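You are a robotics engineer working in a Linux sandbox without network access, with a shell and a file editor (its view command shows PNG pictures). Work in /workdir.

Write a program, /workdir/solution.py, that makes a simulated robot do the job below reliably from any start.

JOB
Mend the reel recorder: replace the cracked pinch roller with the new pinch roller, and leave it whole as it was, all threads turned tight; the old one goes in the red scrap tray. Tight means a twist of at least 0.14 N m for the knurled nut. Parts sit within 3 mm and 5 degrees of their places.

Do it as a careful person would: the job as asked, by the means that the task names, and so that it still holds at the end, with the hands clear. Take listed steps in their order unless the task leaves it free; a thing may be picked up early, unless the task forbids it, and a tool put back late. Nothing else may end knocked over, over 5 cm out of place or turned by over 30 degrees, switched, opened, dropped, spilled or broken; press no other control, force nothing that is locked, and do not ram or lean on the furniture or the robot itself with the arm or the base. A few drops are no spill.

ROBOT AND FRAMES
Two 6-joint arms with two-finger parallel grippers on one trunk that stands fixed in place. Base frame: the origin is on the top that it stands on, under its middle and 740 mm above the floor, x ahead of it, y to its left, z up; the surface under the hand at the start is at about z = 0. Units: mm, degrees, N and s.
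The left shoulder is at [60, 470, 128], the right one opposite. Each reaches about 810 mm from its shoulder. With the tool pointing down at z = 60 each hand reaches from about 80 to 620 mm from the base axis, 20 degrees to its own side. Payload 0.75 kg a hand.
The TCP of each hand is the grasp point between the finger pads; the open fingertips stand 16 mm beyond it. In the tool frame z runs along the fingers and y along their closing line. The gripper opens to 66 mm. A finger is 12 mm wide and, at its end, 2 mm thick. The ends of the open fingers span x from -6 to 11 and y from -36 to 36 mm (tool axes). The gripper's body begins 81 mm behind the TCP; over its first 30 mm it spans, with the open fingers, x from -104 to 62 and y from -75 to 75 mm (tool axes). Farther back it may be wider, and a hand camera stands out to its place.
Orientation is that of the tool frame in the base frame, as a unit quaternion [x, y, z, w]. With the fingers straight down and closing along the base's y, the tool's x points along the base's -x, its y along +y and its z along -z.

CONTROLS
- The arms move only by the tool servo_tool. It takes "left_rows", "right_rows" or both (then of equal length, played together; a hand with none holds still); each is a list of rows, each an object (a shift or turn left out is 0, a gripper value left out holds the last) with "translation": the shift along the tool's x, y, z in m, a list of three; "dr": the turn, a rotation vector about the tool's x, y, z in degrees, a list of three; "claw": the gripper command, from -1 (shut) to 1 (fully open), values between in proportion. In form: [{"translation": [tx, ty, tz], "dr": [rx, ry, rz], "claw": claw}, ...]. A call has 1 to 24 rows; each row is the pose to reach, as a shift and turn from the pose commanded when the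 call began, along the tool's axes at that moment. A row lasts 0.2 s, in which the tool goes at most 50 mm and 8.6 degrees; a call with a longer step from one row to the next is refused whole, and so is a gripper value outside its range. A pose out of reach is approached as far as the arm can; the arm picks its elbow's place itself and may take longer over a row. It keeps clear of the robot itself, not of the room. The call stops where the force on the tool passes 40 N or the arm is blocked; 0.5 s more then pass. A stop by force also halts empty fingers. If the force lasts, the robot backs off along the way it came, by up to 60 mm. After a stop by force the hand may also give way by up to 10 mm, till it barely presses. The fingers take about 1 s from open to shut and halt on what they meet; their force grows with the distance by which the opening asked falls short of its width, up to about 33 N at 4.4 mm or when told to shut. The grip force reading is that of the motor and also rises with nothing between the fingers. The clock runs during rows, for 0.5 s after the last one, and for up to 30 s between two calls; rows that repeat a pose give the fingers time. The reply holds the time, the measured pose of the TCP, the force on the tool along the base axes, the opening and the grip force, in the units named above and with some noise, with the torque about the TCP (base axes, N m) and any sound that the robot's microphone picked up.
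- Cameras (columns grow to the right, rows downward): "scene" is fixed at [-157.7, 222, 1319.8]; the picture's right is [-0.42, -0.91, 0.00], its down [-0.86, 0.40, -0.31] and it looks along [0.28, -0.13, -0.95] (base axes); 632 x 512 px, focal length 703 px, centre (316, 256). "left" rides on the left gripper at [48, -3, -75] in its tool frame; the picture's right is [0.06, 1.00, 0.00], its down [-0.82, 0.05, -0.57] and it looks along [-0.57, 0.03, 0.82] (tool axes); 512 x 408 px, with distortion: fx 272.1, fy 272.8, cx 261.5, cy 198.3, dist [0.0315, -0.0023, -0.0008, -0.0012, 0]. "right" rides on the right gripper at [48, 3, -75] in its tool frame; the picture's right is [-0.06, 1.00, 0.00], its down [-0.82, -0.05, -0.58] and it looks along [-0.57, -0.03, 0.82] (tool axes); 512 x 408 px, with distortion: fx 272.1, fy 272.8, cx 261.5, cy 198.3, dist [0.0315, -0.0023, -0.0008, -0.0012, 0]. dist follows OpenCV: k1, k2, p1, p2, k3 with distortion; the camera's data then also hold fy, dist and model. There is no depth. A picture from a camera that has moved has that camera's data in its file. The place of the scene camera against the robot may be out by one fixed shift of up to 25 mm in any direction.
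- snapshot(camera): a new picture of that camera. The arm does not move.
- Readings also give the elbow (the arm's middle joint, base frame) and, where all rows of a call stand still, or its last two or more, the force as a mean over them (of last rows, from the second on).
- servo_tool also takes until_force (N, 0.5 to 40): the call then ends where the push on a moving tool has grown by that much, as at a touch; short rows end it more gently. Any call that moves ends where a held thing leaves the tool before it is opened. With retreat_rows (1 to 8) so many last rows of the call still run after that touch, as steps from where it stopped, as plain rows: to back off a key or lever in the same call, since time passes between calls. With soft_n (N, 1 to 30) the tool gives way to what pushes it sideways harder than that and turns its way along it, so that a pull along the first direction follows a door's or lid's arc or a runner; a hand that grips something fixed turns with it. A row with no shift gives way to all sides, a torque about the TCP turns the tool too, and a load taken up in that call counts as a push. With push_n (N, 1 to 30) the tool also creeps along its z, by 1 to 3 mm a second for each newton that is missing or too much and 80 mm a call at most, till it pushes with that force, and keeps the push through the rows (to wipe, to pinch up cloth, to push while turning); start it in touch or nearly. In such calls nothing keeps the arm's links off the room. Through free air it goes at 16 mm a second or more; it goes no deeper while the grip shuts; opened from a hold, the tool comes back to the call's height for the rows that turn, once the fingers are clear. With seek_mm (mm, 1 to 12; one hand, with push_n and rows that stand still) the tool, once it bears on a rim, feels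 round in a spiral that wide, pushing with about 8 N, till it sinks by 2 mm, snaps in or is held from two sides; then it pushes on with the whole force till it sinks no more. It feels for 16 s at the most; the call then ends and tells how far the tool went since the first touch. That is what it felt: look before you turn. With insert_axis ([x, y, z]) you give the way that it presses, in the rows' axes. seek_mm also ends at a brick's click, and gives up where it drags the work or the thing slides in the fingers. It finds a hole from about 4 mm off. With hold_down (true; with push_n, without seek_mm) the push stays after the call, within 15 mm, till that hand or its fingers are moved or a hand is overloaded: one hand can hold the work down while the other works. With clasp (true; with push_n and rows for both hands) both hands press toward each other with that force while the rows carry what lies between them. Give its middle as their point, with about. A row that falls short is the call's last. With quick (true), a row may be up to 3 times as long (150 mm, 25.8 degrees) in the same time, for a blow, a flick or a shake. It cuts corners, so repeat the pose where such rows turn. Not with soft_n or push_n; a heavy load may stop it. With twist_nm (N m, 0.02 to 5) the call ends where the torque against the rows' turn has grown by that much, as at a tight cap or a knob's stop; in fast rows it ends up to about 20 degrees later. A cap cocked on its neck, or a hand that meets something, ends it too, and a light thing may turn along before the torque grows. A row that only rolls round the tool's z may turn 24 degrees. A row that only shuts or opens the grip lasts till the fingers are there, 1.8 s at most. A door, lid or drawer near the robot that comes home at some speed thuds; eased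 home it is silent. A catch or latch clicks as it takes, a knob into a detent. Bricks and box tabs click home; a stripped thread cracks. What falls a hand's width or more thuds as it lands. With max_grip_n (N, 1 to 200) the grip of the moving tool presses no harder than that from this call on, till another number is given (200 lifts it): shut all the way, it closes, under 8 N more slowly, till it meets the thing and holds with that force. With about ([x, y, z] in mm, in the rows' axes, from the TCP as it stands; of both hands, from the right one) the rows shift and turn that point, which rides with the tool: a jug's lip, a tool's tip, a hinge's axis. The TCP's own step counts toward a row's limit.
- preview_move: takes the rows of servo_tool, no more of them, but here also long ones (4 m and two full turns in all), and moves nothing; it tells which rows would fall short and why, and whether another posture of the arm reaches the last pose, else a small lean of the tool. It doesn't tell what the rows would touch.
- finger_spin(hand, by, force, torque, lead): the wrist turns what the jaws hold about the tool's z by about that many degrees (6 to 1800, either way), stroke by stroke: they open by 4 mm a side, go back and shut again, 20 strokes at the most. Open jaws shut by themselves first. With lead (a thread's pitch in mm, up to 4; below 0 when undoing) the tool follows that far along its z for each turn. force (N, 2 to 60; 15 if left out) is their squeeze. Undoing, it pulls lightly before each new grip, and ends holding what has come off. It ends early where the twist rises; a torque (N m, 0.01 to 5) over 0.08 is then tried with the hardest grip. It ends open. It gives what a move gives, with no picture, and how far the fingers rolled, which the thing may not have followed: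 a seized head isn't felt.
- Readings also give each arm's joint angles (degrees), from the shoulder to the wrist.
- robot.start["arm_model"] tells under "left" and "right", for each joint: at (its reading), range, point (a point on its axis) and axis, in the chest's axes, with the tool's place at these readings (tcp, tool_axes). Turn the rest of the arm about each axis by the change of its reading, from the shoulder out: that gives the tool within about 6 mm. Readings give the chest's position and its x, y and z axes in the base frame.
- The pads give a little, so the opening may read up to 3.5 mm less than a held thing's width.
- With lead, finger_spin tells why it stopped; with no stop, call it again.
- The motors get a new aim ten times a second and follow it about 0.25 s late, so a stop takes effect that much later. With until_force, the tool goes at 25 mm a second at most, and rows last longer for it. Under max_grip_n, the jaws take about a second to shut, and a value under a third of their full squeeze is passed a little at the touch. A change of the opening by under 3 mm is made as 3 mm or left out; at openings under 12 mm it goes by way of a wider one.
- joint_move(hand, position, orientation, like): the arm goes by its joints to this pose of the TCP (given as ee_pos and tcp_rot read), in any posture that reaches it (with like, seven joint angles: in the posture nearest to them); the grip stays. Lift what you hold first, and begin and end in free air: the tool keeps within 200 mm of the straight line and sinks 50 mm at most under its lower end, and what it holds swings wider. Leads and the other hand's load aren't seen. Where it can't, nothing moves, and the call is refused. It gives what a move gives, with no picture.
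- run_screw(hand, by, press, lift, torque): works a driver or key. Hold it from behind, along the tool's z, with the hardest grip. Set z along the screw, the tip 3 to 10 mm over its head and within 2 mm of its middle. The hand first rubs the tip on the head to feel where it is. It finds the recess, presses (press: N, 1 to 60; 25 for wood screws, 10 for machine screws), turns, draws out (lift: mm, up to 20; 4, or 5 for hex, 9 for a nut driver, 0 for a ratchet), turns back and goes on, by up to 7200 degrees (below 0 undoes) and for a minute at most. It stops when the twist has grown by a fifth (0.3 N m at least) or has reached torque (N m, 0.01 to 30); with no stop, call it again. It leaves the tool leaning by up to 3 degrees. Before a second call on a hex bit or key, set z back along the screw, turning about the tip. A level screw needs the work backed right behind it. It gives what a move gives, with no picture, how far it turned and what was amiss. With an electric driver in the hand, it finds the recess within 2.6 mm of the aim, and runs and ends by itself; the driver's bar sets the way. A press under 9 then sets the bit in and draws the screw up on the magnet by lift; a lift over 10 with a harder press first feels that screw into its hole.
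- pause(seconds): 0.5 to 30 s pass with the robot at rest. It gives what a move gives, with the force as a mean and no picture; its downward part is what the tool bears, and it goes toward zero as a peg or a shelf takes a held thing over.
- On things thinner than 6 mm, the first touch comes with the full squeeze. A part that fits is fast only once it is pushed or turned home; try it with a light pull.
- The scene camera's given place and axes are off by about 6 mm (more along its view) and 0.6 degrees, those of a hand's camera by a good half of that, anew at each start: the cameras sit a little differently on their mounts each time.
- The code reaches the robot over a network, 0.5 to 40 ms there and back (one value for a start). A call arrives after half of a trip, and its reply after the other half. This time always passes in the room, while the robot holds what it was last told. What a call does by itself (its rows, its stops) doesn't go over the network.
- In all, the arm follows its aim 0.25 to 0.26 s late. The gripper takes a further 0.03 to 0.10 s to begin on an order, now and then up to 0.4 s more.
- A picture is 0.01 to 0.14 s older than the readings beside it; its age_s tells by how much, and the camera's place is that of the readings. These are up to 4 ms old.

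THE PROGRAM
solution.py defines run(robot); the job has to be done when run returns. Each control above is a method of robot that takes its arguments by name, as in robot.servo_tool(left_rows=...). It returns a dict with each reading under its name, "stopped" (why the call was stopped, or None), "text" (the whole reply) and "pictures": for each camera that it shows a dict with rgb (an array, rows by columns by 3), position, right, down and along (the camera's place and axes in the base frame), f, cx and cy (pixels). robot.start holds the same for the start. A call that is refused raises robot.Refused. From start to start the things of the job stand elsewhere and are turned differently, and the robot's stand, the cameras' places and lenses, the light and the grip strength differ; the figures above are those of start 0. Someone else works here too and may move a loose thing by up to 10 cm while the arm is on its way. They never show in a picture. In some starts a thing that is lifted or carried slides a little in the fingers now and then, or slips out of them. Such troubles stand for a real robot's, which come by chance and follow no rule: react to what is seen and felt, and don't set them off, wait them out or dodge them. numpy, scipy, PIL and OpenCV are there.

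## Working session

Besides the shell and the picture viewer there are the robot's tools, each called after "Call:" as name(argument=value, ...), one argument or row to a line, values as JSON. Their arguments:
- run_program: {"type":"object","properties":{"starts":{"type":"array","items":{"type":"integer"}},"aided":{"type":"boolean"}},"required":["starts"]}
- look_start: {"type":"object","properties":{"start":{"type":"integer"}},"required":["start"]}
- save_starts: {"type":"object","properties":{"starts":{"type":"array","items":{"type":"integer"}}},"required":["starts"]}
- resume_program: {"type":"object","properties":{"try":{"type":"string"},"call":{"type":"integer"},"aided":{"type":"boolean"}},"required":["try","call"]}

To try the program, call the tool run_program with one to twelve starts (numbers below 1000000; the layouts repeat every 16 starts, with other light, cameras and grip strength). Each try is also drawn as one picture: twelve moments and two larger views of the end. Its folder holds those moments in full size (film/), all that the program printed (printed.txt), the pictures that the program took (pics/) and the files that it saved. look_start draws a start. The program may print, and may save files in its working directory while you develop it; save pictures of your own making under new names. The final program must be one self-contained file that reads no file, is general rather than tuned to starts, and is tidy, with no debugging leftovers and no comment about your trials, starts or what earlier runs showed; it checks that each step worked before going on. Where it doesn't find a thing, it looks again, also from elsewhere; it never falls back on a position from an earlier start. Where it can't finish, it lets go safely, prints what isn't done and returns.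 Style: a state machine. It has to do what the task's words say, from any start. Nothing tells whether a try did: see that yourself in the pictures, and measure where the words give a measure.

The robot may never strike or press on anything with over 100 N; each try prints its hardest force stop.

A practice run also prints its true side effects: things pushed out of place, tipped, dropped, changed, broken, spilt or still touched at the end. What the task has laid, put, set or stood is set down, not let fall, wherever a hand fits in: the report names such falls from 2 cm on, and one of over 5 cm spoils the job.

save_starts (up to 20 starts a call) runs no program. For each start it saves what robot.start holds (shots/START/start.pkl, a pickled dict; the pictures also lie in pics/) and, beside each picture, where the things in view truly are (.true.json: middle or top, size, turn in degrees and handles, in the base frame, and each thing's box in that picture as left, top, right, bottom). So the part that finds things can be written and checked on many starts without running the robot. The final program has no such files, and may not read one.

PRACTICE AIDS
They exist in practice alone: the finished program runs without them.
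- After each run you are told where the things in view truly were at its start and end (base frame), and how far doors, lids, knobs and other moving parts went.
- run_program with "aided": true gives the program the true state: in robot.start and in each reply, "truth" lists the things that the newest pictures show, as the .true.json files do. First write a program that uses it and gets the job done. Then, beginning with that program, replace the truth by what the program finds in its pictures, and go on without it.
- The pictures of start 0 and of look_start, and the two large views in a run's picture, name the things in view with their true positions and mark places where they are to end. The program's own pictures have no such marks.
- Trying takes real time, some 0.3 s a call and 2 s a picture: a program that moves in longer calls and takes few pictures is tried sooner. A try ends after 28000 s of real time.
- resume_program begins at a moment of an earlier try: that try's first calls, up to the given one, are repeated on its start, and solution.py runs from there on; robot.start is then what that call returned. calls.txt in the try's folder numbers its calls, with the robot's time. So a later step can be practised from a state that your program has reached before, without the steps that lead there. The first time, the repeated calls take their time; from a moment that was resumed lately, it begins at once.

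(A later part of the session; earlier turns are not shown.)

```bash
cd /workdir/dev && cat src/50_bench.py src/40_arm.py
```

```text
# ---------------------------------------------------------------- the bench

class Bench:
    """Everything on the table, as a map of heights."""

    def __init__(self):
        self.recorder = Recorder()
        self.cover = Cover()
        self.cover.postures = [FallenCover()]
        self.nut = Nut()
        self.washer = Disc("dust washer", 10.5, 3.2, 8.0, 3.0, 22, WASHER_SEAT)
        self.cracked = CrackedRoller("cracked pinch roller", 12.0, 6.0, 13.0, 2.5, 22, ROLLER_SEAT)
        self.new = NewRoller("new pinch roller", 12.0, 6.0, 13.0, 2.5, 22, ROLLER_SEAT)
        self.discs = [self.nut, self.washer, self.cracked, self.new]
        self.parts = [self.cover] + self.discs + [posture for disc in self.discs for posture in disc.postures]
        self.board = np.eye(4)
        # The search for these two begins in the middle of the board's free ends.
        self.new.pose, self.new.mounted, self.new.known = frame((-215, -20, BOARD_TOP)), False, False
        self.tray = Tray((215, -20, 0))

    def update_recorder(self):
        self.recorder.covered = self.cover.mounted
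        tops = [part.place[2] + part.height for part in self.discs if part.mounted]
        self.recorder.stack_top = max(tops, default=ROLLER_SEAT)

    def shift_surroundings(self, shift):
        self.board = shift @ self.board
        for thing in [self.tray] + [part for part in self.parts if not part.mounted]:
            thing.pose = shift @ thing.pose

    def blocks(self, without=None):
        blocks = [(self.board, BOARD_BLOCK)] + [(np.eye(4), block) for block in RECORDER_BLOCKS]
        blocks += [(self.tray.pose, block) for block in TRAY_BLOCKS if self.tray.known]
        return blocks + [(part.pose, part.block) for part in self.parts
                         if part is not without and not part.holder and (part.known or part.mounted)]

    def heights(self, points, margin=0.0, without=None):
        """The top of what stands at, or within `margin` of, each point."""
        points, tops = np.asarray(points, float)[..., :2], 0.0
        for pose, (x, y, half_x, half_y, rounding, top) in self.blocks(without):
            local = (points - pose[:2, 3]) @ pose[:2, :2] - (x, y)
            outside = np.linalg.norm(np.maximum(np.abs(local) - (half_x, half_y), 0), axis=-1)
            tops = np.maximum(tops, (outside <= rounding + margin) * (pose[2, 3] + top))
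        return tops

    def surface(self, place, part):
        return float(self.heights(place, 0, part))

    def taken(self, place, part):
        """Whether another part is known to be at this very place."""
        return any(other.name != part.name and other.known and not other.holder and apart(place, other.place) < 8
                   and abs(place[2] - other.place[2]) < 5 and isinstance(other, Disc) == isinstance(part, Disc)
                   for other in self.parts)

    def crowded(self, view, part):
        """Whether another disc has come to lie beside a loose part since it was last seen; notes its new place."""
        others = [disc for disc in self.discs
                  if disc.name != part.name and not disc.mounted and apart(disc.place, part.place) < 170]
        found = [(fit, disc) for disc in others for fit in disc.fits_around(view, self, part.place[:2], 60)
                 if fit.sure and apart(fit.pose[:3, 3], disc.place) > 8 and not self.taken(fit.pose[:3, 3], disc)]
        if found:
            fit, disc = max(found, key=lambda pair: pair[0].merit)
            disc.settle_at(fit.pose)
        return bool(found)

    def gap(self, pose, underside, margin, without=None):
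        """The least height of a hand's underside over what is beneath it."""
        points = carry(pose, underside)
        return np.min(points[:, 2] - self.heights(points, margin, without))

    def way_in(self, arm, part):
        """Heading, lean and opening with which the fingers best get round a part."""
        if part is self.cover:
            return part.usual_heading(arm) + yaw_of(part.pose), 0, FULL_OPENING
        if part.mounted:
            return arm.headings[0] if part is self.nut else part.usual_heading(arm), 0, part.width + 16
        pole = inverse(arm.recorder_pose())[:2, 3]
        ways = []
        for (heading, width, price), lean, play in product(part.ways_round(arm), (0, -8, 8, -16, 16), (16, 7)):
            pose, underside = part.grasp(heading, lean), hand_points(width + play)
            room = max([-9] + [margin for margin in (0, 2, 4, 7, 10) if self.gap(pose, underside, margin, part) > 0])
            if room >= 0 and np.linalg.norm(carry(pose, underside)[:, :2] - pole, axis=1).min() > 35:
                ways.append((room - price - (16 - play) / 3 - abs(lean) / 1.5, heading, lean, width + play))
        if not ways:
            raise Trouble(f"the fingers cannot get at the {part.name}")
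        return max(ways)[1:]

    def free_spot(self, part, arms, wish):
        """The place nearest to `wish` where a part can lie flat, with room round it for open fingers."""
        footprint = part.room[:, :2]
        underside = hand_points(min(part.width + 21, FULL_OPENING))
        spots = sorted(product(range(-280, 281, 10), range(-80, 121, 10)), key=lambda spot: apart(spot, wish))
        near = [spot for spot in spots if apart(spot, wish) < 160]
        for choice, margin in ((near, 12), (near, 6), (near, 3), (spots, 3)):
            for spot in choice:
                place = np.array([*spot, self.surface(spot, part)])
                pose = tips_at(place + [0, 0, part.grip_level], part.usual_heading(arms[0]))
                if (place[2] in (BOARD_TOP, DECK_TOP) and not any(arm.shortfall(place, 50) for arm in arms)
                        and np.all(self.heights(footprint * 1.15 + spot, 0, part) == place[2])
                        and np.all(self.heights(footprint + spot, margin, part) == place[2])
                        and self.gap(pose, underside, margin, part) > 0):
                    return place
        raise Trouble(f"there is no free place for the {part.name}")

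    def has_room(self, arm, pose, opening, dip=0):
        """Whether an arm can bring its hand, however much it leans, to a pose without touching anything."""
        wrist = carry(pose, np.concatenate([cylinder(0, 0, 60, -z, -z - 60) for z in (110, 200)]))
        pole = inverse(arm.recorder_pose())[:2, 3]
        return (self.gap(pose, hand_points(opening), 2, self.cover) > -dip
                and np.all(wrist[:, 2] > self.heights(wrist, 10) + 10)
                and np.all((wrist[:, 1] < LEAFLET_FOOT) & (np.abs(wrist[:, 0]) < 470))
                and np.linalg.norm(wrist[:, :2] - pole, axis=1).min() > 70
                and arm.can_take(pose))

    def way_to_right(self, arm, fallen):
        """A grasp of the fallen cover, and a tool pose that stands it on the board, tipping toward upright."""
        spots = sorted(product(range(-270, 271, 20), range(-80, 121, 20)), key=lambda spot: apart(spot, fallen.place))
        stands = [upright((*spot, BOARD_TOP), yaw) for spot in spots
                  for yaw in sorted(arm.sign * np.arange(-135, 91, 15), key=abs)]
        ground = self.heights(carry(np.array(stands), fallen.room * (1.05, 2.2, 0)), 6, self.cover)
        stands = [stand for stand, heights in zip(stands, ground) if np.all(heights == BOARD_TOP)]
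        grasps = [way for way in fallen.grasps() if self.has_room(arm, way[0], FULL_OPENING)][:6]
        for tipping, (grasp, roll), stand in product((fallen.TIPPING, 0), grasps, stands):
            tipped = frame(axes=turn([-np.clip(roll, -tipping, tipping), 0, 0]))
            tipped = raised(tipped, -carry(tipped, fallen.CORNERS)[:, 2].min())
            goal = stand @ tipped @ inverse(fallen.rolled(roll) @ fallen.MIDDLE) @ grasp
            if self.has_room(arm, goal, fallen.width + 10, 6) and arm.can_take(raised(goal, 60)):
                return grasp, roll, goal
        raise Trouble(f"the fingers cannot get at the {fallen.name}")

# ---------------------------------------------------------------- the arms

JOINTS = [0, 1, 3, 4, 5, 6]


class Chain:
    """Kinematics of one arm in the base frame; angles in degrees."""

    def __init__(self, model, chest):
        self.at, self.ranges = np.array(model["at"])[JOINTS], np.array(model["range"])[JOINTS]
        self.axes = unit(np.array(model["axis"])[JOINTS] @ chest[:3, :3].T)
        self.points = carry(chest, np.array(model["point"])[JOINTS])
        self.tool = chest @ frame(model["tcp"], Rotation.from_matrix(np.array(model["tool_axes"]).T).as_matrix())

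    def forward(self, angles):
        """The tool's pose, and its shift and turn for one degree of each joint."""
        pose, axes, points = np.eye(4), [], []
        for axis, point, angle in zip(self.axes, self.points, angles - self.at):
            axes.append(pose[:3, :3] @ axis)
            points.append(carry(pose, point))
            swing = turn(axis * angle)
            pose = pose @ frame(point - swing @ point, swing)
        pose = pose @ self.tool
        return pose, np.vstack([np.radians(np.cross(axes, pose[:3, 3] - points)).T, np.transpose(axes)])

    def solve(self, pose, angles):
        for _ in range(40):
            here, slopes = self.forward(angles)
            step = np.linalg.lstsq(slopes, step_between(here, pose), rcond=None)[0]
            size = np.abs(step).max()
            angles = angles + step * min(1, 15 / max(size, 1e-9))
            if size < 1e-3:
                return angles
        raise Trouble("a pose is out of reach")


class Friction:
    """Each joint rests off its command by its sag and by a dead band; both are refined as the arm moves."""

    def __init__(self):
        self.state = np.zeros((6, 2))
        self.spread = np.array([np.diag([doubt, doubt]) ** 2 for doubt in (0.04, 0.15, 0.1, 0.06, 0.06, 0.05)])

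    def lead(self, lever, directions):
        """Degrees by which commands must lead the joints, with the hand `lever` mm out from the shoulder."""
        sag = np.array([0, 0.35 - 0.0036 * lever, -0.5, 0.05, 0.06, 0]) + self.state[:, 0]
        band = np.array([0.17, 0.3 + 0.0019 * lever, 0.48, 0.2, 0.21, 0.19]) + self.state[:, 1]
        return sag + directions * band

    def learn(self, directions, misses):
        for j in np.flatnonzero(directions):
            row = np.array([1.0, directions[j]])
            self.spread[j] += np.diag([0.02, 0.01]) ** 2
            gain = self.spread[j] @ row / (row @ self.spread[j] @ row + 0.25 ** 2)
            self.state[j] += gain * np.clip(misses[j], -0.6, 0.6)
            self.spread[j] -= np.outer(gain, row @ self.spread[j])


class Arm:
    """One arm. Its camera keeps a Kalman filter of how its readings map to the recorder's frame."""

    OFFSETS, MOUNT, STAND, LOCAL = slice(0, 6), slice(6, 12), slice(12, 16), slice(16, 22)
    STAND_SPREAD = np.array([20.0, 20.0, 3.0, 2.0])
    LOCAL_SPREAD = np.array([0.5, 0.5, 0.5, 0.12, 0.12, 0.12])
    HAND_LENGTH, FULL_STRETCH = 199.7, 596.0
    STIFFNESS = np.array([0.9, 5.7, 4.9, 0.22, 0.8, 0.22])  # N m a degree
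    # Sets of joints for fine corrections; those that stick and jump the least come first.
    TRIMS = ([0], [3], [4], [5], [3, 4], [0, 4], [0, 2, 4], [0, 1, 4], [0, 3, 4, 5], [0, 2, 3, 4, 5], range(6))

    def __init__(self, robot, side, recorder):
        self.robot, self.side, self.recorder = robot, side, recorder
        self.sign = 1 if side == "right" else -1
        self.headings = 90 + 30 * self.sign + np.arange(-90, 91, 15)
        self.heard = ""
        start = robot.start
        self.chain = Chain(start["arm_model"][side], frame(start["chest position"], np.array(start["chest axes"]).T))
        self.friction = Friction()
        self.read(start)
        self.command = self.reading
        self.mount = inverse(self.reading) @ View(start["pictures"][side]).reported
        self.errors = np.zeros(22)
        self.doubt = np.diag(np.r_[1.2, 0.6, 0.6, 2.5, 2.5, 2.5, [4.0] * 3, [0.3] * 3,
                                   self.STAND_SPREAD, self.LOCAL_SPREAD] ** 2)
        self.stand = upright((0, 0, 0), -90)
        self.last_look = self.reading
        self.knows_fingers = self.knows_recorder = self.parked = False
        self.part = None

    # --- readings

    def read(self, reply):
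        side = self.side
        self.reading = frame(reply[side + "_ee_pos"], Rotation.from_quat(reply[side + "_tcp_rot"]).as_matrix())
        self.angles = self.chain.solve(self.reading, np.array(reply[side + "_joint angles"])[JOINTS])
        self.opening = reply[side + "_opening"]
        self.twist = -self.reading[:3, 2] @ reply[side + "_wrist_torque"]
        self.heard += " ".join(line for line in reply["text"].splitlines() if line.startswith("heard"))
        self.reply = reply

    def recorder_pose(self, errors=None):
        x, y, z, yaw = (self.errors if errors is None else errors)[self.STAND]
        return nudged(self.stand, np.array([x, y, z, 0, 0, yaw]))

    def tool(self, errors=None):
        """The tool's true pose in the recorder's frame."""
        errors = self.errors if errors is None else errors
        in_base = self.chain.forward(self.angles + errors[self.OFFSETS])[0]
        return nudged(inverse(self.recorder_pose(errors)) @ in_base, errors[self.LOCAL])

    def camera(self, errors=None):
        errors = self.errors if errors is None else errors
        return self.tool(errors) @ nudged(self.mount, errors[self.MOUNT])

    def heading(self, pose):
        """The heading of a tool pose, counted so that the wrist stays within its range."""
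        middle = self.headings.mean()
        return middle + wrapped(yaw_of(pose) + 180 - middle)

    def angles_for(self, pose, near):
        offsets = self.errors[self.OFFSETS]
        return self.chain.solve(self.recorder_pose() @ nudged(pose, -self.errors[self.LOCAL]), near + offsets) - offsets

    def from_shoulder(self, pose):
        """The way from the shoulder to the wrist for a tool pose."""
        shoulder = carry(inverse(self.recorder_pose()), self.chain.points[1])
        return pose[:3, 3] - self.HAND_LENGTH * pose[:3, 2] - shoulder

    def stretch(self, pose):
        """The share of its reach that the arm needs for a pose."""
        return np.linalg.norm(self.from_shoulder(pose)) / self.FULL_STRETCH

    def shortfall(self, place, headroom=4):
        """The share of its reach that the arm lacks to bring its fingertips to a place and somewhat over it."""
        return max(self.stretch(tips_at(np.add(place, (0, 0, headroom)), 0)) - 1, 0)

    def can_take(self, pose):
        """Whether the joints reach a leaning pose with room to spare and with the wrist well bent."""
        roll = np.eye(6)[5] * (self.heading(pose) - self.heading(self.tool()))
        try:
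            angles = self.angles_for(pose, self.angles + roll)
        except Trouble:
            return False
        spare = np.min((angles[:, None] - self.chain.ranges) * (1, -1))
        return self.stretch(pose) < 1 and spare > 6 and angles[4] > 25

    def within_reach(self, pose):
        """The pose, drawn level toward the shoulder as far as is needed."""
        way = self.from_shoulder(pose)
        excess = np.hypot(*way[:2]) - np.sqrt(self.FULL_STRETCH ** 2 - way[2] ** 2)
        return nudged(pose, np.r_[-max(excess, 0) * unit(way[:2]), 0, 0, 0, 0])

    def underside(self, opening=None):
        """Points, in tool axes, under the hand and what it holds."""
        points = hand_points(self.opening if opening is None else opening)
        return np.vstack([points, carry(self.part.held, self.part.foot)]) if self.part else points

    # --- seeing

    def expect_recorder(self, stand):
        """Starts afresh from a rough pose of the recorder in the base frame."""
        self.stand, self.errors[self.STAND], self.knows_recorder = stand, 0, False
        self.doubt[self.STAND, :], self.doubt[:, self.STAND] = 0, 0
        self.doubt[self.STAND, self.STAND] = np.diag(self.STAND_SPREAD ** 2)

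    def allow_for_sliding(self, distance):
        """The recorder stands loose on its board, so any touch may have shifted it."""
        self.doubt[self.STAND, self.STAND] += np.diag([distance, distance, 0, 0.4 * distance]) ** 2

    def absorb(self, slopes, fit, step):
        """Kalman update from a fit whose prior was the filter's own prediction."""
        prior = slopes @ self.doubt @ slopes.T
        gain = self.doubt @ slopes.T @ np.linalg.inv(prior)
        self.errors = self.errors + gain @ step
        self.doubt = self.doubt - gain @ (prior - fit.covariance) @ gain.T

    def find_fingers(self, view):
        """Fixes the camera's mount against the open fingers, which it sees as dark shapes."""
        edges = finger_edges(FULL_OPENING)
        level = np.log(view.grey + 10)

        def trace(x):
            return view.trace(edges, nudged(self.mount, x))

        def contrast(x):
            pixels, normals = trace(x)
            outside, inside = (map_coordinates(level, (pixels + k * normals).T[::-1], order=1) for k in (4, -4))
            return np.mean(np.minimum(outside - inside, 1.0) - 0.5 * inside)

        shifts = np.arange(-12, 12.1, 1.5)
        start = max((np.array([x, y, z, 0, 0, 0]) for x in shifts for y in shifts for z in shifts[::2]), key=contrast)
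        prior = self.errors[self.MOUNT]
        fit = Fit(view, trace, lambda x, pixels: view.shows(pixels), prior, self.doubt[self.MOUNT, self.MOUNT],
                  (6, 4, 3, 2), start=start)
        if fit.share > 0.6:
            self.absorb(np.eye(22)[self.MOUNT], fit, fit.x - prior)
            self.knows_fingers = True

    def look(self):
        """A picture from this hand, posed in the recorder's frame; view.located tells whether that was seen."""
        view = View(self.robot.snapshot(camera=self.side)["pictures"][self.side])
        if not self.knows_fingers and self.opening > FULL_OPENING - 1:
            self.find_fingers(view)
        mount = nudged(self.mount, self.errors[self.MOUNT])
        view.fingers = view.blind = view.shadow(finger_bodies(self.opening), 3, mount)
        if self.part:
            view.blind = view.fingers | view.shadow([carry(self.part.held, self.part.body)], 5, mount)

        moved = step_between(self.last_look, self.reading)
        kept = 0.97 * np.exp(-np.linalg.norm(moved[:3]) / 120 - np.linalg.norm(moved[3:]) / 60)
        self.last_look = self.reading
        self.errors[self.LOCAL] *= kept
        self.doubt[self.LOCAL, :] *= kept
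        self.doubt[:, self.LOCAL] *= kept
        self.doubt[self.LOCAL, self.LOCAL] += (1 - kept ** 2) * np.diag(self.LOCAL_SPREAD ** 2)

        view.pose = self.camera()
        slopes = jacobian(lambda errors: step_between(view.pose, self.camera(errors)), self.errors)
        spread = slopes @ self.doubt @ slopes.T
        if np.sqrt(spread[0, 0] + spread[1, 1]) > 6:
            places = self.recorder.search(view, (0, 0), (70, 70), range(-12, 13, 2))
            fits = [self.recorder.fit_camera(view, spread, (12, 9, 6, 4, 3, 2, 2),
                                             step_between(view.pose, inverse(place) @ view.pose)) for place in places]
        else:
            fits = [self.recorder.fit_camera(view, spread, (4, 3, 2))]
            if fits[0].share < 0.6:
                fits.append(self.recorder.fit_camera(view, spread, (14, 10, 7, 4, 3, 2)))
        fit = max(fits, key=lambda fit: fit.count)
        view.located = fit.count >= 30 and fit.share >= 0.5
        if view.located:
            self.absorb(slopes, fit, fit.x)
            view.pose = nudged(view.pose, fit.x)
            self.errors[self.LOCAL] += step_between(self.tool(), view.pose @ inverse(self.camera()) @ self.tool())
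        view.tool = self.tool()
        return view

    # --- moving

    def aim(self, angles, directions=0):
        """The pose to command, as the readings count it, for the joints to stop at these angles."""
        pose = self.chain.forward(angles)[0]
        lever = apart(pose[:3, 3], self.chain.points[1])
        return self.chain.forward(angles + self.friction.lead(lever, directions))[0]

    def resume_command(self):
        """Sets the command outright to one that holds the arm where it is, as is needed after any stop."""
        pose = self.aim(self.angles)
        try:
            self.read(self.robot.joint_move(hand=self.side, position=pose[:3, 3].tolist(),
                                            orientation=Rotation.from_matrix(pose[:3, :3]).as_quat().tolist(),
                                            like=list(self.reply[self.side + "_joint angles"])))
            self.command = pose
        except self.robot.Refused:
            self.command = self.reading

    def send(self, poses, opening=None, may_stop=False, **options):
        """Plays commanded poses, split into steps that the arm accepts; tells whether they ran to their end."""
        steps, last = [], self.command
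        for pose in poses:
            step = step_between(last, pose)
            parts = int(max(np.linalg.norm(step[:3]) / 48, np.hypot(*step[3:5]) / 5, abs(step[5]) / 6.5)) + 1
            steps += [nudged(last, step * (k + 1) / parts) for k in range(parts)]
            last = pose
        return self.play(steps, opening, may_stop, **options)

    def play(self, steps, opening=None, may_stop=False, **options):
        """Plays commanded poses, a row each; tells whether they ran to their end."""
        for first in range(0, len(steps), 24):
            chunk = steps[first:first + 24]
            rows = [{"translation": (step[:3, 3] / 1000).tolist(), "dr": turn_of(step[:3, :3]).tolist()}
                    for step in inverse(self.command) @ np.array(chunk)]
            if opening is not None:
                rows[0]["claw"] = float(np.clip(2 * opening / FULL_OPENING - 1, -1, 1))
            self.read(self.robot.servo_tool(**{self.side + "_rows": rows}, **options))
            self.command, reason = chunk[-1], self.reply["stopped"]
            if reason:
                self.resume_command()
                if not may_stop:
                    raise Trouble(f"the {self.side} arm was stopped ({reason})")
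                return False
        return True

    def follow(self, path, free=True):
        """Runs through joint angles, each command leading its joint by the dead band."""
        turned_at = previous = self.angles
        directions, poses = np.zeros(6), []
        for angles in path:
            moving = np.abs(angles - previous) > 0.02
            turning = moving & (np.sign(angles - previous) != directions)
            turned_at = np.where(turning, previous, turned_at)
            directions = np.where(moving, np.sign(angles - previous), directions)
            previous = np.where(moving, angles, previous)
            poses.append(self.aim(angles, directions))
        self.send(poses + poses[-1:])
        if free:
            self.friction.learn(directions * (np.abs(path[-1] - turned_at) > 0.8), path[-1] - self.angles)

    def run_through(self, poses, free=True):
        """Passes poses of the recorder's frame, five a second; free=False where the hand may touch something."""
        path = [self.angles]
        for pose in poses:
            path.append(self.angles_for(self.within_reach(pose), path[-1]))
        self.follow(path[1:], free)

    def move(self, goal, speed=120.0, free=True):
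        """A straight, eased move; speed in mm/s."""
        start = self.tool()
        step = step_between(start, goal)
        count = int(max(np.linalg.norm(step[:3]) / (0.2 * speed), np.linalg.norm(step[3:]) / 4.4)) + 1
        shares = np.linspace(0, 1, count + 1)[1:]
        self.run_through([nudged(start, step * (share + 0.15 * np.sin(np.pi * share))) for share in shares], free)

    def settle(self, goal, across=0.5, along=1.0, lean=0.7, tries=12):
        """Works the fingertips to within `across` and `along` (mm) and `lean` (degrees) of a pose."""
        tip = frame((0, 0, FINGERTIP))
        for attempt in range(tries + 1):
            tolerance = np.array([across, across, along, lean, lean, 1.5 * lean]) * (1 + 0.06 * attempt)
            miss = step_between(self.tool() @ tip, goal @ tip) / tolerance
            if max(np.hypot(*miss[:2]), abs(miss[2]), np.hypot(*miss[3:5]), abs(miss[5])) < 1:
                return True
            if attempt == tries:
                return False
            pose, slopes = self.chain.forward(self.angles + self.errors[self.OFFSETS])
            slopes[:3] += np.cross(np.radians(slopes[3:].T), pose[:3, 2] * FINGERTIP).T
            slopes = np.kron(np.eye(2), self.recorder_pose()[:3, :3].T) @ slopes / tolerance[:, None]
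            for joints in self.TRIMS:
                step = np.zeros(6)
                step[joints] = np.linalg.lstsq(slopes[:, joints], miss, rcond=None)[0]
                left = miss - slopes @ step
                if max(2 * np.hypot(*left[:2]), *np.abs(left[2:])) < 0.7:
                    break
            self.follow([self.angles + step * share for share in (0.6, 1.0)], free=False)

    def press(self, force, hold=2, may_stop=False):
        """Commands the soft joints so far beyond where they are that the hand pushes straight down with that force."""
        give = -force * np.degrees(self.chain.forward(self.angles)[1][2]) / 1000 / self.STIFFNESS
        goal = self.aim(self.angles + give, np.clip(give / 0.2, -1, 1))
        halfway = nudged(self.command, step_between(self.command, goal) / 2)
        return self.send([halfway] + [goal] * hold, may_stop=may_stop)

    def relax(self):
        self.press(0, hold=1)

    def roll(self, degrees, depth=0.0, hold=1, **options):
        """Rolls the wrist alone, clockwise from above, while the command goes `depth` further down."""
        count = int(abs(degrees) / 18.1) + 1
        shares = np.r_[np.linspace(0, 1, count + 1)[1:], np.ones(hold)]
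        poses = [self.command @ frame((0, 0, depth * share), turn([0, 0, degrees * share])) for share in shares]
        return self.play(poses, **options)

    def set_opening(self, opening, force=200):
        self.send([self.aim(self.angles)], opening=opening, max_grip_n=force)
```

```bash
cd /workdir/dev && cat src/35_parts.py
```

```text
# ---------------------------------------------------------------- the loose things

# How far the shift and turn of a part may be from those expected.
LYING = [3, 3, 0.4, 0.3, 0.3, 6]
PROPPED = [5, 5, 8, 10, 10, 6]
ON_POST = [0.3, 0.3, 2.5, 0.3, 0.3, 1]


class Part:
    """A piece of the recorder. Its pose has the origin in the middle of its foot."""

    postures = ()  # other ways in which it may come to rest after a fall, each modelled as a part of its own
    search_level = 150  # how high the fingertips stay while it is looked for

    def __init__(self, name, width, height, grip_level, squeeze, seat=(0, 0, 0), entry_level=0):
        self.name, self.width, self.height = name, width, height
        self.grip_level, self.squeeze, self.seat = grip_level, squeeze, np.array(seat)
        self.entry_level, self.clear_level = entry_level, max(entry_level, POST_TOP) + 14
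        self.pose = frame(seat)
        self.mounted, self.known = True, True
        self.holder, self.held = None, None

    @property
    def place(self):
        return (self.holder.tool() @ self.held if self.holder else self.pose)[:3, 3]

    @property
    def seated(self):
        return self.known and self.mounted and not self.holder and abs(self.place[2] - self.seat[2]) < 1.8

    @property
    def over_seat(self):
        """Where the fingertips are when they hold the part clear over its seat."""
        return np.array([*self.seat[:2], self.clear_level + self.grip_level])

    @property
    def overlap(self):
        """How far the fingertips reach down past the top of the held part."""
        return FINGERTIP - carry(self.held, (0, 0, self.height))[2]

    def grasp(self, heading, lean=0.0):
        middle = carry(self.pose, (0, 0, self.height / 2))
        return tips_at(middle + [0, 0, self.grip_level - self.height / 2 + 0.1 * abs(lean)], heading, lean)

    def hand_for(self, place, heading):
        """The tool pose that holds the part upright with its foot at a place."""
        hand = inverse(self.held)
        return upright(place, heading + 180 - yaw_of(hand)) @ hand

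    def take_into(self, arm):
        """Notes the part as held; the pads centre and square it along their closing line."""
        in_hand = inverse(arm.tool()) @ self.pose
        up, across = unit(in_hand[:3, 2] * (1, 0, 1)), (0, np.copysign(1, in_hand[1, 1]), 0)
        self.held = frame(in_hand[:3, 3] * (1, 0, 1), np.column_stack([np.cross(across, up), across, up]))
        self.holder, arm.part = arm, self

    def leave_hand(self):
        self.settle_at(self.holder.tool() @ self.held)
        self.holder.part = self.holder = None

    def fills(self, opening):
        return self.width - 6 < opening < self.width + 1.5

    def forget(self):
        self.known = False

    def facing(self, eye):
        """Which of its edges can be seen from a point in its own frame: the top ones and the near foot."""
        points, outward = self.edges[:, 0], self.edges[:, 2]
        return (points[:, 2] > self.height / 2) | (np.sum(outward * unit(eye - points), 1) > 0.05)

    def fit(self, view, pose, spread, reaches, hidden=()):
        """Fits the part's edges near a pose; the result has .pose and tells by .good and .sure if it is there."""
        mask = view.fingers | view.shadow(hidden, 2)

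        def trace(x):
            return view.trace(carry_outline(nudged(pose, x), self.edges))

        def visible(x, pixels):
            return view.shows(pixels, mask) & self.facing(carry(inverse(nudged(pose, x)), view.pose[:3, 3]))

        fit = Fit(view, trace, visible, np.zeros(6), spread, reaches, signed=False)
        fit.pose = nudged(pose, fit.x)
        fit.good = fit.count >= 30 and fit.share >= 0.42 and self.has_its_colours(view, fit.pose)
        fit.sure = fit.good and fit.count >= 42 and fit.share >= 0.68
        return fit

    def colour_at(self, view, pose, points):
        """The median colour of the part at some of its points, or None where the fingers hide them."""
        pixels = view.pixels(carry(pose, points))
        shown = view.shows(pixels, view.fingers)
        return np.median(view.colours(pixels[shown]), 0) + 4 if shown.sum() >= 4 else None

    def fit_in_hand(self, view):
        """Fits the held part, which the pads keep centred and square along their closing line."""
        axes = np.kron(np.eye(2), view.tool[:3, :3])
        spread = axes @ np.diag(np.square([1.5, 0.3, 2.5, 0.3, 3.0, 0.3])) @ axes.T
        pose = view.tool @ self.held
        fit = self.fit(view, pose, spread, (3, 2, 2), self.hidden_at(pose))
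        if fit.sure and np.linalg.norm(fit.x[:3]) < 2:
            return fit
        others = [self.fit(view, raised(pose, -drop), spread, (7, 5, 3, 2, 2), self.hidden_at(pose))
                  for drop in np.arange(-3, self.overlap, 2)]
        fit = max([fit] + others, key=lambda other: (other.good, other.count - 5 * (other is not fit)))
        if np.linalg.norm(fit.pose[:3, 3] - pose[:3, 3]) > 2:
            fit = self.fit(view, fit.pose, spread, (3, 2, 2), self.hidden_at(fit.pose))
        return fit

    def hidden_at(self, pose):
        return []

    def has_its_colours(self, view, pose):
        return True

    def fits_at_home(self, view):
        return []

    def fits_around(self, view, bench, centre, reach):
        return [self.fit(view, pose, LYING, (4, 3, 2)) for pose in self.candidates(view, bench, centre, reach)]

    def settle_at(self, pose):
        self.pose = pose if lean_of(pose) > 2 else upright(pose[:3, 3], yaw_of(pose))

    def find(self, view, bench, centre, reach):
        """Looks for the part where it should be, then within `reach` mm of `centre`; keeps what it finds."""
        fits = self.fits_at_home(view)
        if not self.mounted:
            fits.append(self.fit(view, self.pose, PROPPED if lean_of(self.pose) > 2 else LYING, (5, 3, 2)))
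        fits = [fit for fit in fits if (fit.good if self.known else fit.sure)]
        if not any(fit.sure or self.mounted for fit in fits):
            fits += [fit for fit in self.fits_around(view, bench, centre, reach) if fit.sure]
        fits = [fit for fit in fits if not bench.taken(fit.pose[:3, 3], self)]
        if fits:
            self.settle_at(max(fits, key=lambda fit: fit.merit).pose)
        self.known = bool(fits)
        return self.known


class Disc(Part):
    """A round part with a bore, which sits on the post."""

    # Shifts and turns of the hand that free the part where it catches on its way down.
    WIGGLE = [(1.5, 0, 6), (1, 1, 12), (0, 0, 18), (-1, -1, 12), (0, -1.5, 6), (0, 0, 0),
              (0, 1.5, -6), (-1, 1, -12), (0, 0, -18), (1, -1, -12), (-1.5, 0, -6), (0, 0, 0)]

    def __init__(self, name, radius, inner, height, grip_level, squeeze, seat, boss=0.0):
        super().__init__(name, 2 * radius, height, grip_level, squeeze, (*POST, seat), POST_TOP)
        self.radii = (radius, inner)
        self.edges = np.concatenate([circle((0, 0, height), radius, 1, 48), circle((0, 0, boss), radius, 1, 48),
                                     circle((0, 0, height), inner, 1, 32)])
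        self.body = cylinder(0, 0, radius + 0.5, 0, height)
        self.foot = self.room = np.vstack([circle((0, 0, 0), radius, 1, 8)[:, 0], np.zeros(3)])
        self.block = (0, 0, 0, 0, radius, height)
        self.on_rim = DiscOnRim(self, boss)
        self.postures = [self.on_rim]

    def usual_heading(self, arm):
        """The fingers close along the deck's front edge, as the capstan stands close behind the post."""
        return 90

    def ways_round(self, arm):
        """Headings from which it can be gripped, each with its width that way and a price in mm of room."""
        return [(heading, self.width, abs(heading - 90) / 200) for heading in arm.headings]

    def hidden_at(self, pose):
        top = pose[2, 3] + self.height
        return [cylinder(*POST, 3.2, top, POST_TOP)] if apart(pose[:3, 3], POST) < 3 and top < POST_TOP else []

    def fits_at_home(self, view):
        if apart(self.pose[:3, 3], POST) > 25:
            return []
        levels = [self.pose[2, 3]] if self.mounted and self.known else np.arange(self.seat[2], POST_TOP + 1, 3.5)
        poses = [frame((*POST, level)) for level in levels]
        return [self.fit(view, pose, ON_POST, (4, 3, 2), self.hidden_at(pose)) for pose in poses]

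    def candidates(self, view, bench, centre, reach):
        return [frame((*middle, level)) for level in LEVELS
                for middle in search_rings(view, self.radii, centre, reach, level + self.height, 6)
                if abs(bench.surface(middle, self) - level) < 3]

    def settle_at(self, pose):
        self.mounted = apart(pose[:3, 3], POST) < 2 and self.seat[2] - 3 < pose[2, 3] < POST_TOP + 1
        self.pose = frame((*POST, pose[2, 3])) if self.mounted else frame(pose[:3, 3])

    def has_its_colours(self, view, pose):
        hub, rim = (self.colour_at(view, pose, circle((0, 0, self.height), radius, 1, 24)[:, 0])
                    for radius in (4.8, 8.3))
        return hub is not None and rim is not None and self.looks_like(hub, rim)

    def looks_like(self, hub, rim):
        """Nut and washer are of one pale colour all over."""
        return warmth(rim) < 0.25 and abs(warmth(hub) - warmth(rim)) < 0.06


class DiscOnRim(Part):
    """A disc that has fallen and stands on its rim, its axis along y."""

    def __init__(self, disc, boss):
        radius, inner = disc.radii
        super().__init__(disc.name, disc.height, 2 * radius, 0.6 * radius, disc.squeeze)
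        self.boss = boss
        self.mounted = self.known = False
        half = np.array([0, 0, (disc.height - boss) / 2])
        rings = [circle(side * half, ring, 1, count) for side in (-1, 1) for ring, count in ((radius, 48), (inner, 20))]
        tread = [segment(point - half, point + half, outward, 6)[1:-1]
                 for point, _, outward in circle((0, 0, 0), radius, 1, 30)]
        tipped = frame((0, 0, radius), turn((90, 0, 0)))
        self.edges = carry_outline(tipped, np.concatenate(rings + tread))
        self.body = carry(tipped, disc.body - (0, 0, disc.height / 2))
        self.foot = box(-radius, radius, -half[2], half[2], 0, 0)
        self.room = np.concatenate([2.5 * disc.foot, disc.foot])
        self.block = (0, 0, radius, half[2], 0, 2 * radius)

    def usual_heading(self, arm):
        return 90

    def ways_round(self, arm):
        """By its faces, or across its diameter where a face stands against something."""
        middle = arm.headings.mean()
        return [(middle + wrapped(yaw_of(self.pose) + swing - middle, 180), width, price)
                for swing, width, price in ((0, self.width, 0), (90, self.height, 6))]

    def fills(self, opening):
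        return self.width - 6 < opening < self.height + 1.5

    def facing(self, eye):
        """From one or many points: the rings of the near face, the near half of the far rim, and the tread's sides."""
        points, along, outward = np.moveaxis(self.edges, 1, 0)
        sight = unit(eye[..., None, :] - points)
        radial, axial = np.sum(outward * sight, -1), np.sign(points[:, 1]) * sight[..., 1]
        on_tread = np.hypot(points[:, 0], points[:, 2] - self.height / 2) > self.height / 2 - 0.1
        return np.where(np.abs(along[:, 1]) > 0.5, np.abs(radial) < 0.105, (axial > 0.15) | (on_tread & (radial > 0)))

    def candidates(self, view, bench, centre, reach):
        """Tries its outline, turned every way, on the free surfaces wherever the picture shows bent edges."""
        span = np.arange(-reach, reach, 2.0)
        spots = np.stack(np.meshgrid(span, span), -1).reshape(-1, 2) + centre
        spots = np.column_stack([spots, bench.heights(spots, 0, self)])
        pixels = view.pixels(spots + (0, 0, 0.6 * self.height))
        free = view.shows(pixels) & (bench.heights(spots, 1.5, self) == spots[:, 2])
        doubled = edge_field(view.rgb)
        bends = gaussian_filter(np.abs(doubled), 7) - np.abs(gaussian_filter(doubled, 7))
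        doubled = gaussian_filter(doubled, 0.8) - gaussian_filter(doubled, 12)
        spots = spots[free][np.argsort(-bends[tuple(pixels[free].astype(int).T[::-1])])[:2500]]
        scores, yaws = [], range(0, 180, 12)
        for yaw in yaws:
            axes = turn((0, 0, yaw))
            spot, sample = np.nonzero(self.facing((view.pose[:3, 3] - spots) @ axes))
            edges = self.edges[sample] @ axes.T
            edges[:, 0] += spots[spot]
            pixels, normals = view.trace(edges)
            column, row = np.clip(np.rint(pixels).astype(int), 0, np.array(view.grey.shape[::-1]) - 1).T
            agreement = (doubled[row, column] * (normals @ [1, -1j]) ** 2).real * view.shows(pixels)
            scores.append(np.bincount(spot, agreement, len(spots)))
        found = []
        for k in np.argsort(-np.max(scores, 0)):
            if len(found) < 8 and all(apart(spots[k], pose[:3, 3]) > 8 for pose in found):
                found.append(upright(spots[k], yaws[np.argmax([score[k] for score in scores])]))
        return found

    def toward_foot(self, view):
        """The way along its axis to the side where the boss of its foot stands out, as seen edge on."""
        def bulge(side):
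            y = side * (self.width - self.boss) / 2 + side * 0.6 * self.boss
            boss, before, behind = (
                view.colours(view.pixels(carry(self.pose, [(x, y, self.height / 2) for x in across]))).mean(0)
                for across in (range(-4, 5), (-10, -9), (9, 10)))
            return min(np.linalg.norm(boss - before), np.linalg.norm(boss - behind))

        return max((-1, 1), key=bulge) * self.pose[:3, 1]


class Nut(Disc):
    """The knurled nut, which stands on a low boss."""

    def __init__(self):
        sizes, boss = ("knurled nut", 12.2, 3.2, 11.0, 2.0, 200, NUT_SEAT), 1.9
        super().__init__(*sizes, boss)
        self.upside_down = other = Disc(*sizes)
        other.edges[:48, 0, 2] -= boss
        other.pose, other.mounted, other.known = np.eye(4), False, False
        self.postures.append(other)

    def find(self, view, bench, centre, reach):
        """Does not count as found where it lies upside down, which shows in how high its bore stands over its rim."""
        if super().find(view, bench, centre, reach) and not self.mounted:
            right, wrong = (shape.fit(view, self.pose, LYING, (5, 3, 2)) for shape in (self, self.upside_down))
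            self.upside_down.pose, self.upside_down.known = self.pose, wrong.count > right.count + 10
            self.known = not self.upside_down.known
        return self.known


def warmth(colour):
    return (colour[0] - colour[2]) / (colour[0] + colour[2])


def may_be_brass(colour):
    """Yellow, or white with glare."""
    return warmth(colour) > 0.3 or colour[0] > 225


class NewRoller(Disc):
    def looks_like(self, hub, rim):
        """Black rubber round a brass hub."""
        return may_be_brass(hub) and warmth(rim) < 0.24 and rim[0] < 0.65 * hub[0]


class CrackedRoller(Disc):
    def looks_like(self, hub, rim):
        """Brown rubber round a brass hub."""
        return may_be_brass(hub) and warmth(rim) >= 0.24 and rim[0] > 0.3 * hub[0]


class Cover(Part):
    """The black head cover, with a light stripe along its top."""

    search_level = 185
    WIGGLE = [(1.5, 0, 0), (1.5, 1.5, 0.8), (0, 1.5, 0.8), (-1.5, 1.5, 0), (-1.5, 0, -0.8), (-1.5, -1.5, -0.8),
              (0, -1.5, 0), (1.5, -1.5, 0), (0, 0, 0)]

    def __init__(self):
        super().__init__("head cover", 45.0, 47.0, 12.0, 200, COVER_SEAT, 72.7)
        sides = [segment((-56, 22.1 * k, 45.4), (56, 22.1 * k, 45.4), (0, k, 0), 38) for k in (-1, 1)]
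        ends = [segment((57.8 * k, -20, 45.9), (57.8 * k, 20, 45.9), (k, 0, 0), 14) for k in (-1, 1)]
        self.edges = np.concatenate([rectangle(-50.1, 50.1, -4.1, 4.1, 47.45, 1, 2.5)] + sides + ends)
        self.body = COVER_BODY
        self.foot = self.room = np.array(list(product(np.linspace(-58.5, 58.5, 9), np.linspace(-22.5, 22.5, 4), [0])))
        self.block = (0, 0, 58.5, 22.5, 0, 47)

    def usual_heading(self, arm):
        return 90 + 90 * arm.sign

    def fits_at_home(self, view):
        if apart(self.pose[:3, 3], self.seat) > 30:
            return []
        rises = (0,) if self.mounted and self.known else (0, 6)
        return [self.fit(view, frame(self.seat + [0, 0, rise]), [1.5, 1.5, 2, 1, 1, 1], (7, 5, 3, 2)) for rise in rises]

    def candidates(self, view, bench, centre, reach):
        """Poses in which it would stand flat on one of the surfaces, with nothing higher under it."""
        poses, yaws = [], yaw_of(self.pose) + np.arange(-88, 90, 4)
        for level in LEVELS:
            stripe = carry_outline(frame((0, 0, level)), COVER_STRIPE)
            found = search_outline(view, stripe, np.asarray(centre), (reach, reach), level + self.height, yaws, 0.7)
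            poses += [upright((x, y, level), yaw) for _, x, y, yaw in found[:3]]
        return [pose for pose in poses
                if abs(bench.heights(carry(pose, 0.9 * self.foot), 0, self).max() - pose[2, 3]) < 3]

    def settle_at(self, pose):
        self.mounted = apart(pose[:3, 3], self.seat) < 5 and pose[2, 3] < self.seat[2] + 10
        super().settle_at(pose)

    def has_its_colours(self, view, pose):
        along = np.linspace(-45, 45, 16)
        stripe, top = (self.colour_at(view, pose, [(x, y, self.height) for x in along for y in across])
                       for across in ((0,), (-8, 8)))
        return stripe is not None and top is not None and stripe.mean() > 1.15 * top.mean()


class FallenCover(Cover):
    """The cover tilted, on a side or upside down: a dark box, found by its edges in several pictures at once."""

    MIDDLE, HALF = frame((0, 0, 23.3)), np.array([57.8, 22.3, 22.3])
    CORNERS = box(-1, 1, -1, 1, -1, 1) * HALF
    LONG_EDGES = np.linspace(CORNERS[:4], CORNERS[4:], 7).reshape(-1, 3)
    # The edges of the box and of its stripe, each with its two ends and a point on its darker side.
    LINES = np.array([(a, b, np.zeros(3)) for a, b in combinations(CORNERS, 2) if np.sum(a != b) == 1]
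                     + [((-50, y, 24), (50, y, 24), (0, 3 * y, 24)) for y in (-4.1, 4.1)])
    # The faces beside each line, and how far out from them the camera must be to see it.
    FACES = np.sign(LINES[:, 0] + LINES[:, 1]) * (np.abs(LINES[:, 0] + LINES[:, 1]) >= 2 * HALF)
    SEEN_FROM = HALF + np.repeat((0, 35), (12, 2))[:, None]
    FAINTEST = np.repeat((0.25, 0.6), (12, 2))  # a line that shows less than this speaks against a pose
    TIPPING = 60  # a roll after which it falls onto its next face

    def __init__(self):
        super().__init__()
        self.mounted = False
        self.forget()

    def forget(self):
        self.known, self.views = False, []

    @staticmethod
    def poses(trials):
        """Poses of its middle from rows of x, y, z, roll, pitch and yaw."""
        poses = np.tile(np.eye(4), (trials.size // 6, 1, 1))
        poses[:, :3, 3], angles = np.hsplit(trials.reshape(-1, 6), 2)
        poses[:, :3, :3] = Rotation.from_euler("xyz", angles, degrees=True).as_matrix()
        return poses

    def headroom(self, poses, bench):
        """How far each pose floats over what is under it."""
        points = carry(poses, self.LONG_EDGES)
        return np.min(points[..., 2] - bench.heights(points, 0, bench.cover), 1)

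    def support(self, poses, view, signs):
        """How well a picture bears out each pose: a dark inside, and edges where its edges would be seen."""
        start, end, darker = (view.pixels(carry(poses, self.LINES[:, k])) @ [1, 1j] for k in range(3))
        eyes = (view.pose[:3, 3] - poses[:, None, :3, 3]) @ poses[:, :3, :3]
        faces = np.sum(self.FACES * eyes > self.SEEN_FROM, -1)
        across = 1j * np.exp(1j * np.angle(end - start))
        across = across.conj() * np.sign(((start - darker) * across.conj()).real)
        slope, doubled, shown, _ = np.moveaxis(sampled(signs, np.linspace(start, end, 15)[1:-1]).mean(0), -1, 0)
        agreement = (faces == 1) * slope * across + (faces > 0) * (doubled * across ** 2 - self.FAINTEST * shown)
        darkness = sampled(signs, view.pixels(carry(poses, 0.8 * self.LONG_EDGES)) @ [1, 1j])[..., 3].mean(1)
        return (agreement @ np.linalg.norm(self.LINES[:, 1] - self.LINES[:, 0], axis=1) / 400 + 0.3 * darkness).real

    def find(self, view, bench, centre, reach):
        """Improves many guessed poses on ever sharper pictures, the five that were aimed nearest to `centre`."""
        self.views.insert(0, (view, centre))
        views = [view for view, _ in sorted(self.views, key=lambda pair: apart(pair[1], centre))[:5]]
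        if len(views) < 3:
            return False

        def merit(trials):
            poses = self.poses(trials)
            astray = np.maximum(np.abs(self.headroom(poses, bench) - 8) - 14, poses[:, 1, 3] - LEAFLET_FOOT - 15)
            prior = 0.02 * poses[:, 2, 2] - np.maximum(astray, 0) / 5
            merits = prior + sum(self.support(poses, *pair) for pair in zip(views, signs))
            return merits.reshape(trials.shape[:-1])

        rng = np.random.default_rng(len(self.views))
        trials = rng.uniform(-1, 1, (12000, 6)) * (reach, reach, 0, 180, 60, 90) + (*centre, 0, 0, 0, 0)
        trials[:, 2] = -5 - self.headroom(self.poses(trials), bench)
        for blur, step, keep in ((8, 8, 120), (6, 5, 40), (4, 4, 16), (2.5, 3, 8), (1.5, 1.5, 3), (1, 0.7, 1)):
            signs = [signs_of_dark_things(view, blur) for view in views]
            trials = trials[np.argsort(-merit(trials))[:keep]]
            for _ in range(8):
                size = (keep, 8 + 600 // keep, 6)
                changes = rng.normal(0, step, size) * (rng.random(size) < 0.5)
                changes[:, :4] = np.outer((0, 90, 180, 270), (0, 0, 0, 1, 0, 0))
                trials = trials + changes[np.arange(keep), merit(trials[:, None] + changes).argmax(1)]
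        best = self.poses(trials)
        self.score = sum(sorted(self.support(best, *pair)[0] for pair in zip(views, signs))[-3:])
        self.known = self.score > 3.3
        if self.known:
            same_way_round = best[0, :3, 0] @ bench.cover.pose[:3, 0] > 0
            self.pose = best[0] @ upright((0, 0, 0), 0 if same_way_round else 180) @ inverse(self.MIDDLE)
        return self.known

    def rolled(self, roll):
        """Its pose, counted as if the face that is `roll` degrees round from its top were the top."""
        return self.pose @ self.MIDDLE @ frame(axes=turn([-roll, 0, 0])) @ inverse(self.MIDDLE)

    def grasps(self):
        """Tool poses that take it across, leaning half as much as it does if they can, each with its face's roll."""
        found = []
        for roll, heading, share, along in product((0, 90, -90, 180), (0, 180), (0.5, 0.75, 1, 0.25), (0, 20, -20)):
            middle = self.rolled(roll) @ self.MIDDLE
            tilt = np.degrees(np.arccos(np.clip(middle[2, 2], -1, 1)))
            if tilt < 100 and share * tilt < 50 and abs(middle[2, 1]) < 0.75:
                straighten = share * tilt * unit(np.cross(middle[:3, 2], (0, 0, 1)))
                pose = nudged(middle @ hand_down((along, 0, 0), heading), np.r_[0, 0, 0, straighten])
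                pose = pose @ frame((0, 0, 2 - self.HALF[2] / np.cos(np.radians(share * tilt))))
                found.append((tilt * (1 + abs(share - 0.5)) + abs(along) / 2 + abs(roll) / 20, pose, roll))
        return [(pose, roll) for _, pose, roll in sorted(found, key=lambda way: way[0])]


class Tray:
    """The red scrap tray."""

    name = "red scrap tray"
    postures = ()
    search_level = 150

    def __init__(self, hint):
        self.pose, self.known = frame(hint), False

    @property
    def middle(self):
        return np.array([*self.pose[:2, 3], TRAY_FLOOR])

    def holds(self, part):
        return part.known and np.all(np.abs(carry(inverse(self.pose), part.place) - (0, 0, TRAY_FLOOR)) < (42, 32, 6))

    def find(self, view, bench, centre, reach):
        """Lays its rectangle over as much red, and as little else, as the picture allows."""
        scale, size = 0.5, 67
        colours, shown, grid = view.from_above(centre, (reach + size,) * 2, TRAY_RIM - 2, scale)
        red, green, blue = np.moveaxis(colours, -1, 0)
        is_red = (red - green > 0.25 * red + 8) & (green - blue < 0.22 * (red - green))
        shown &= np.any(np.abs(grid[..., :2]) > (128, 98), -1)
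        evidence = (np.where(is_red, 1.0, -0.7) * shown).astype(np.float32)
        reluctance = 0.02 * np.linalg.norm(grid[..., :2] - self.pose[:2, 3], axis=-1)
        span = np.arange(-size, size + 1, 1 / scale)
        offsets = np.stack(np.broadcast_arrays(span[None], span[:, None], 0.0), -1)
        found = []
        for change in range(-90, 90, 5):
            yaw = yaw_of(self.pose) + change
            stencil = np.all(np.abs(offsets @ turn([0, 0, yaw]))[..., :2] < (50.5, 40.5), -1).astype(np.float32)
            score = cv2.filter2D(evidence, -1, stencil, borderType=cv2.BORDER_CONSTANT) - reluctance
            x, y, _ = grid.reshape(-1, 3)[score.argmax()]
            found.append(((score.max() - 0.2 * abs(change)) / stencil.sum(), x, y, yaw))
        share, x, y, yaw = max(found)
        self.known = share > 0.35
        if self.known:
            self.pose = upright((x, y, 0), yaw)
        return self.known
```

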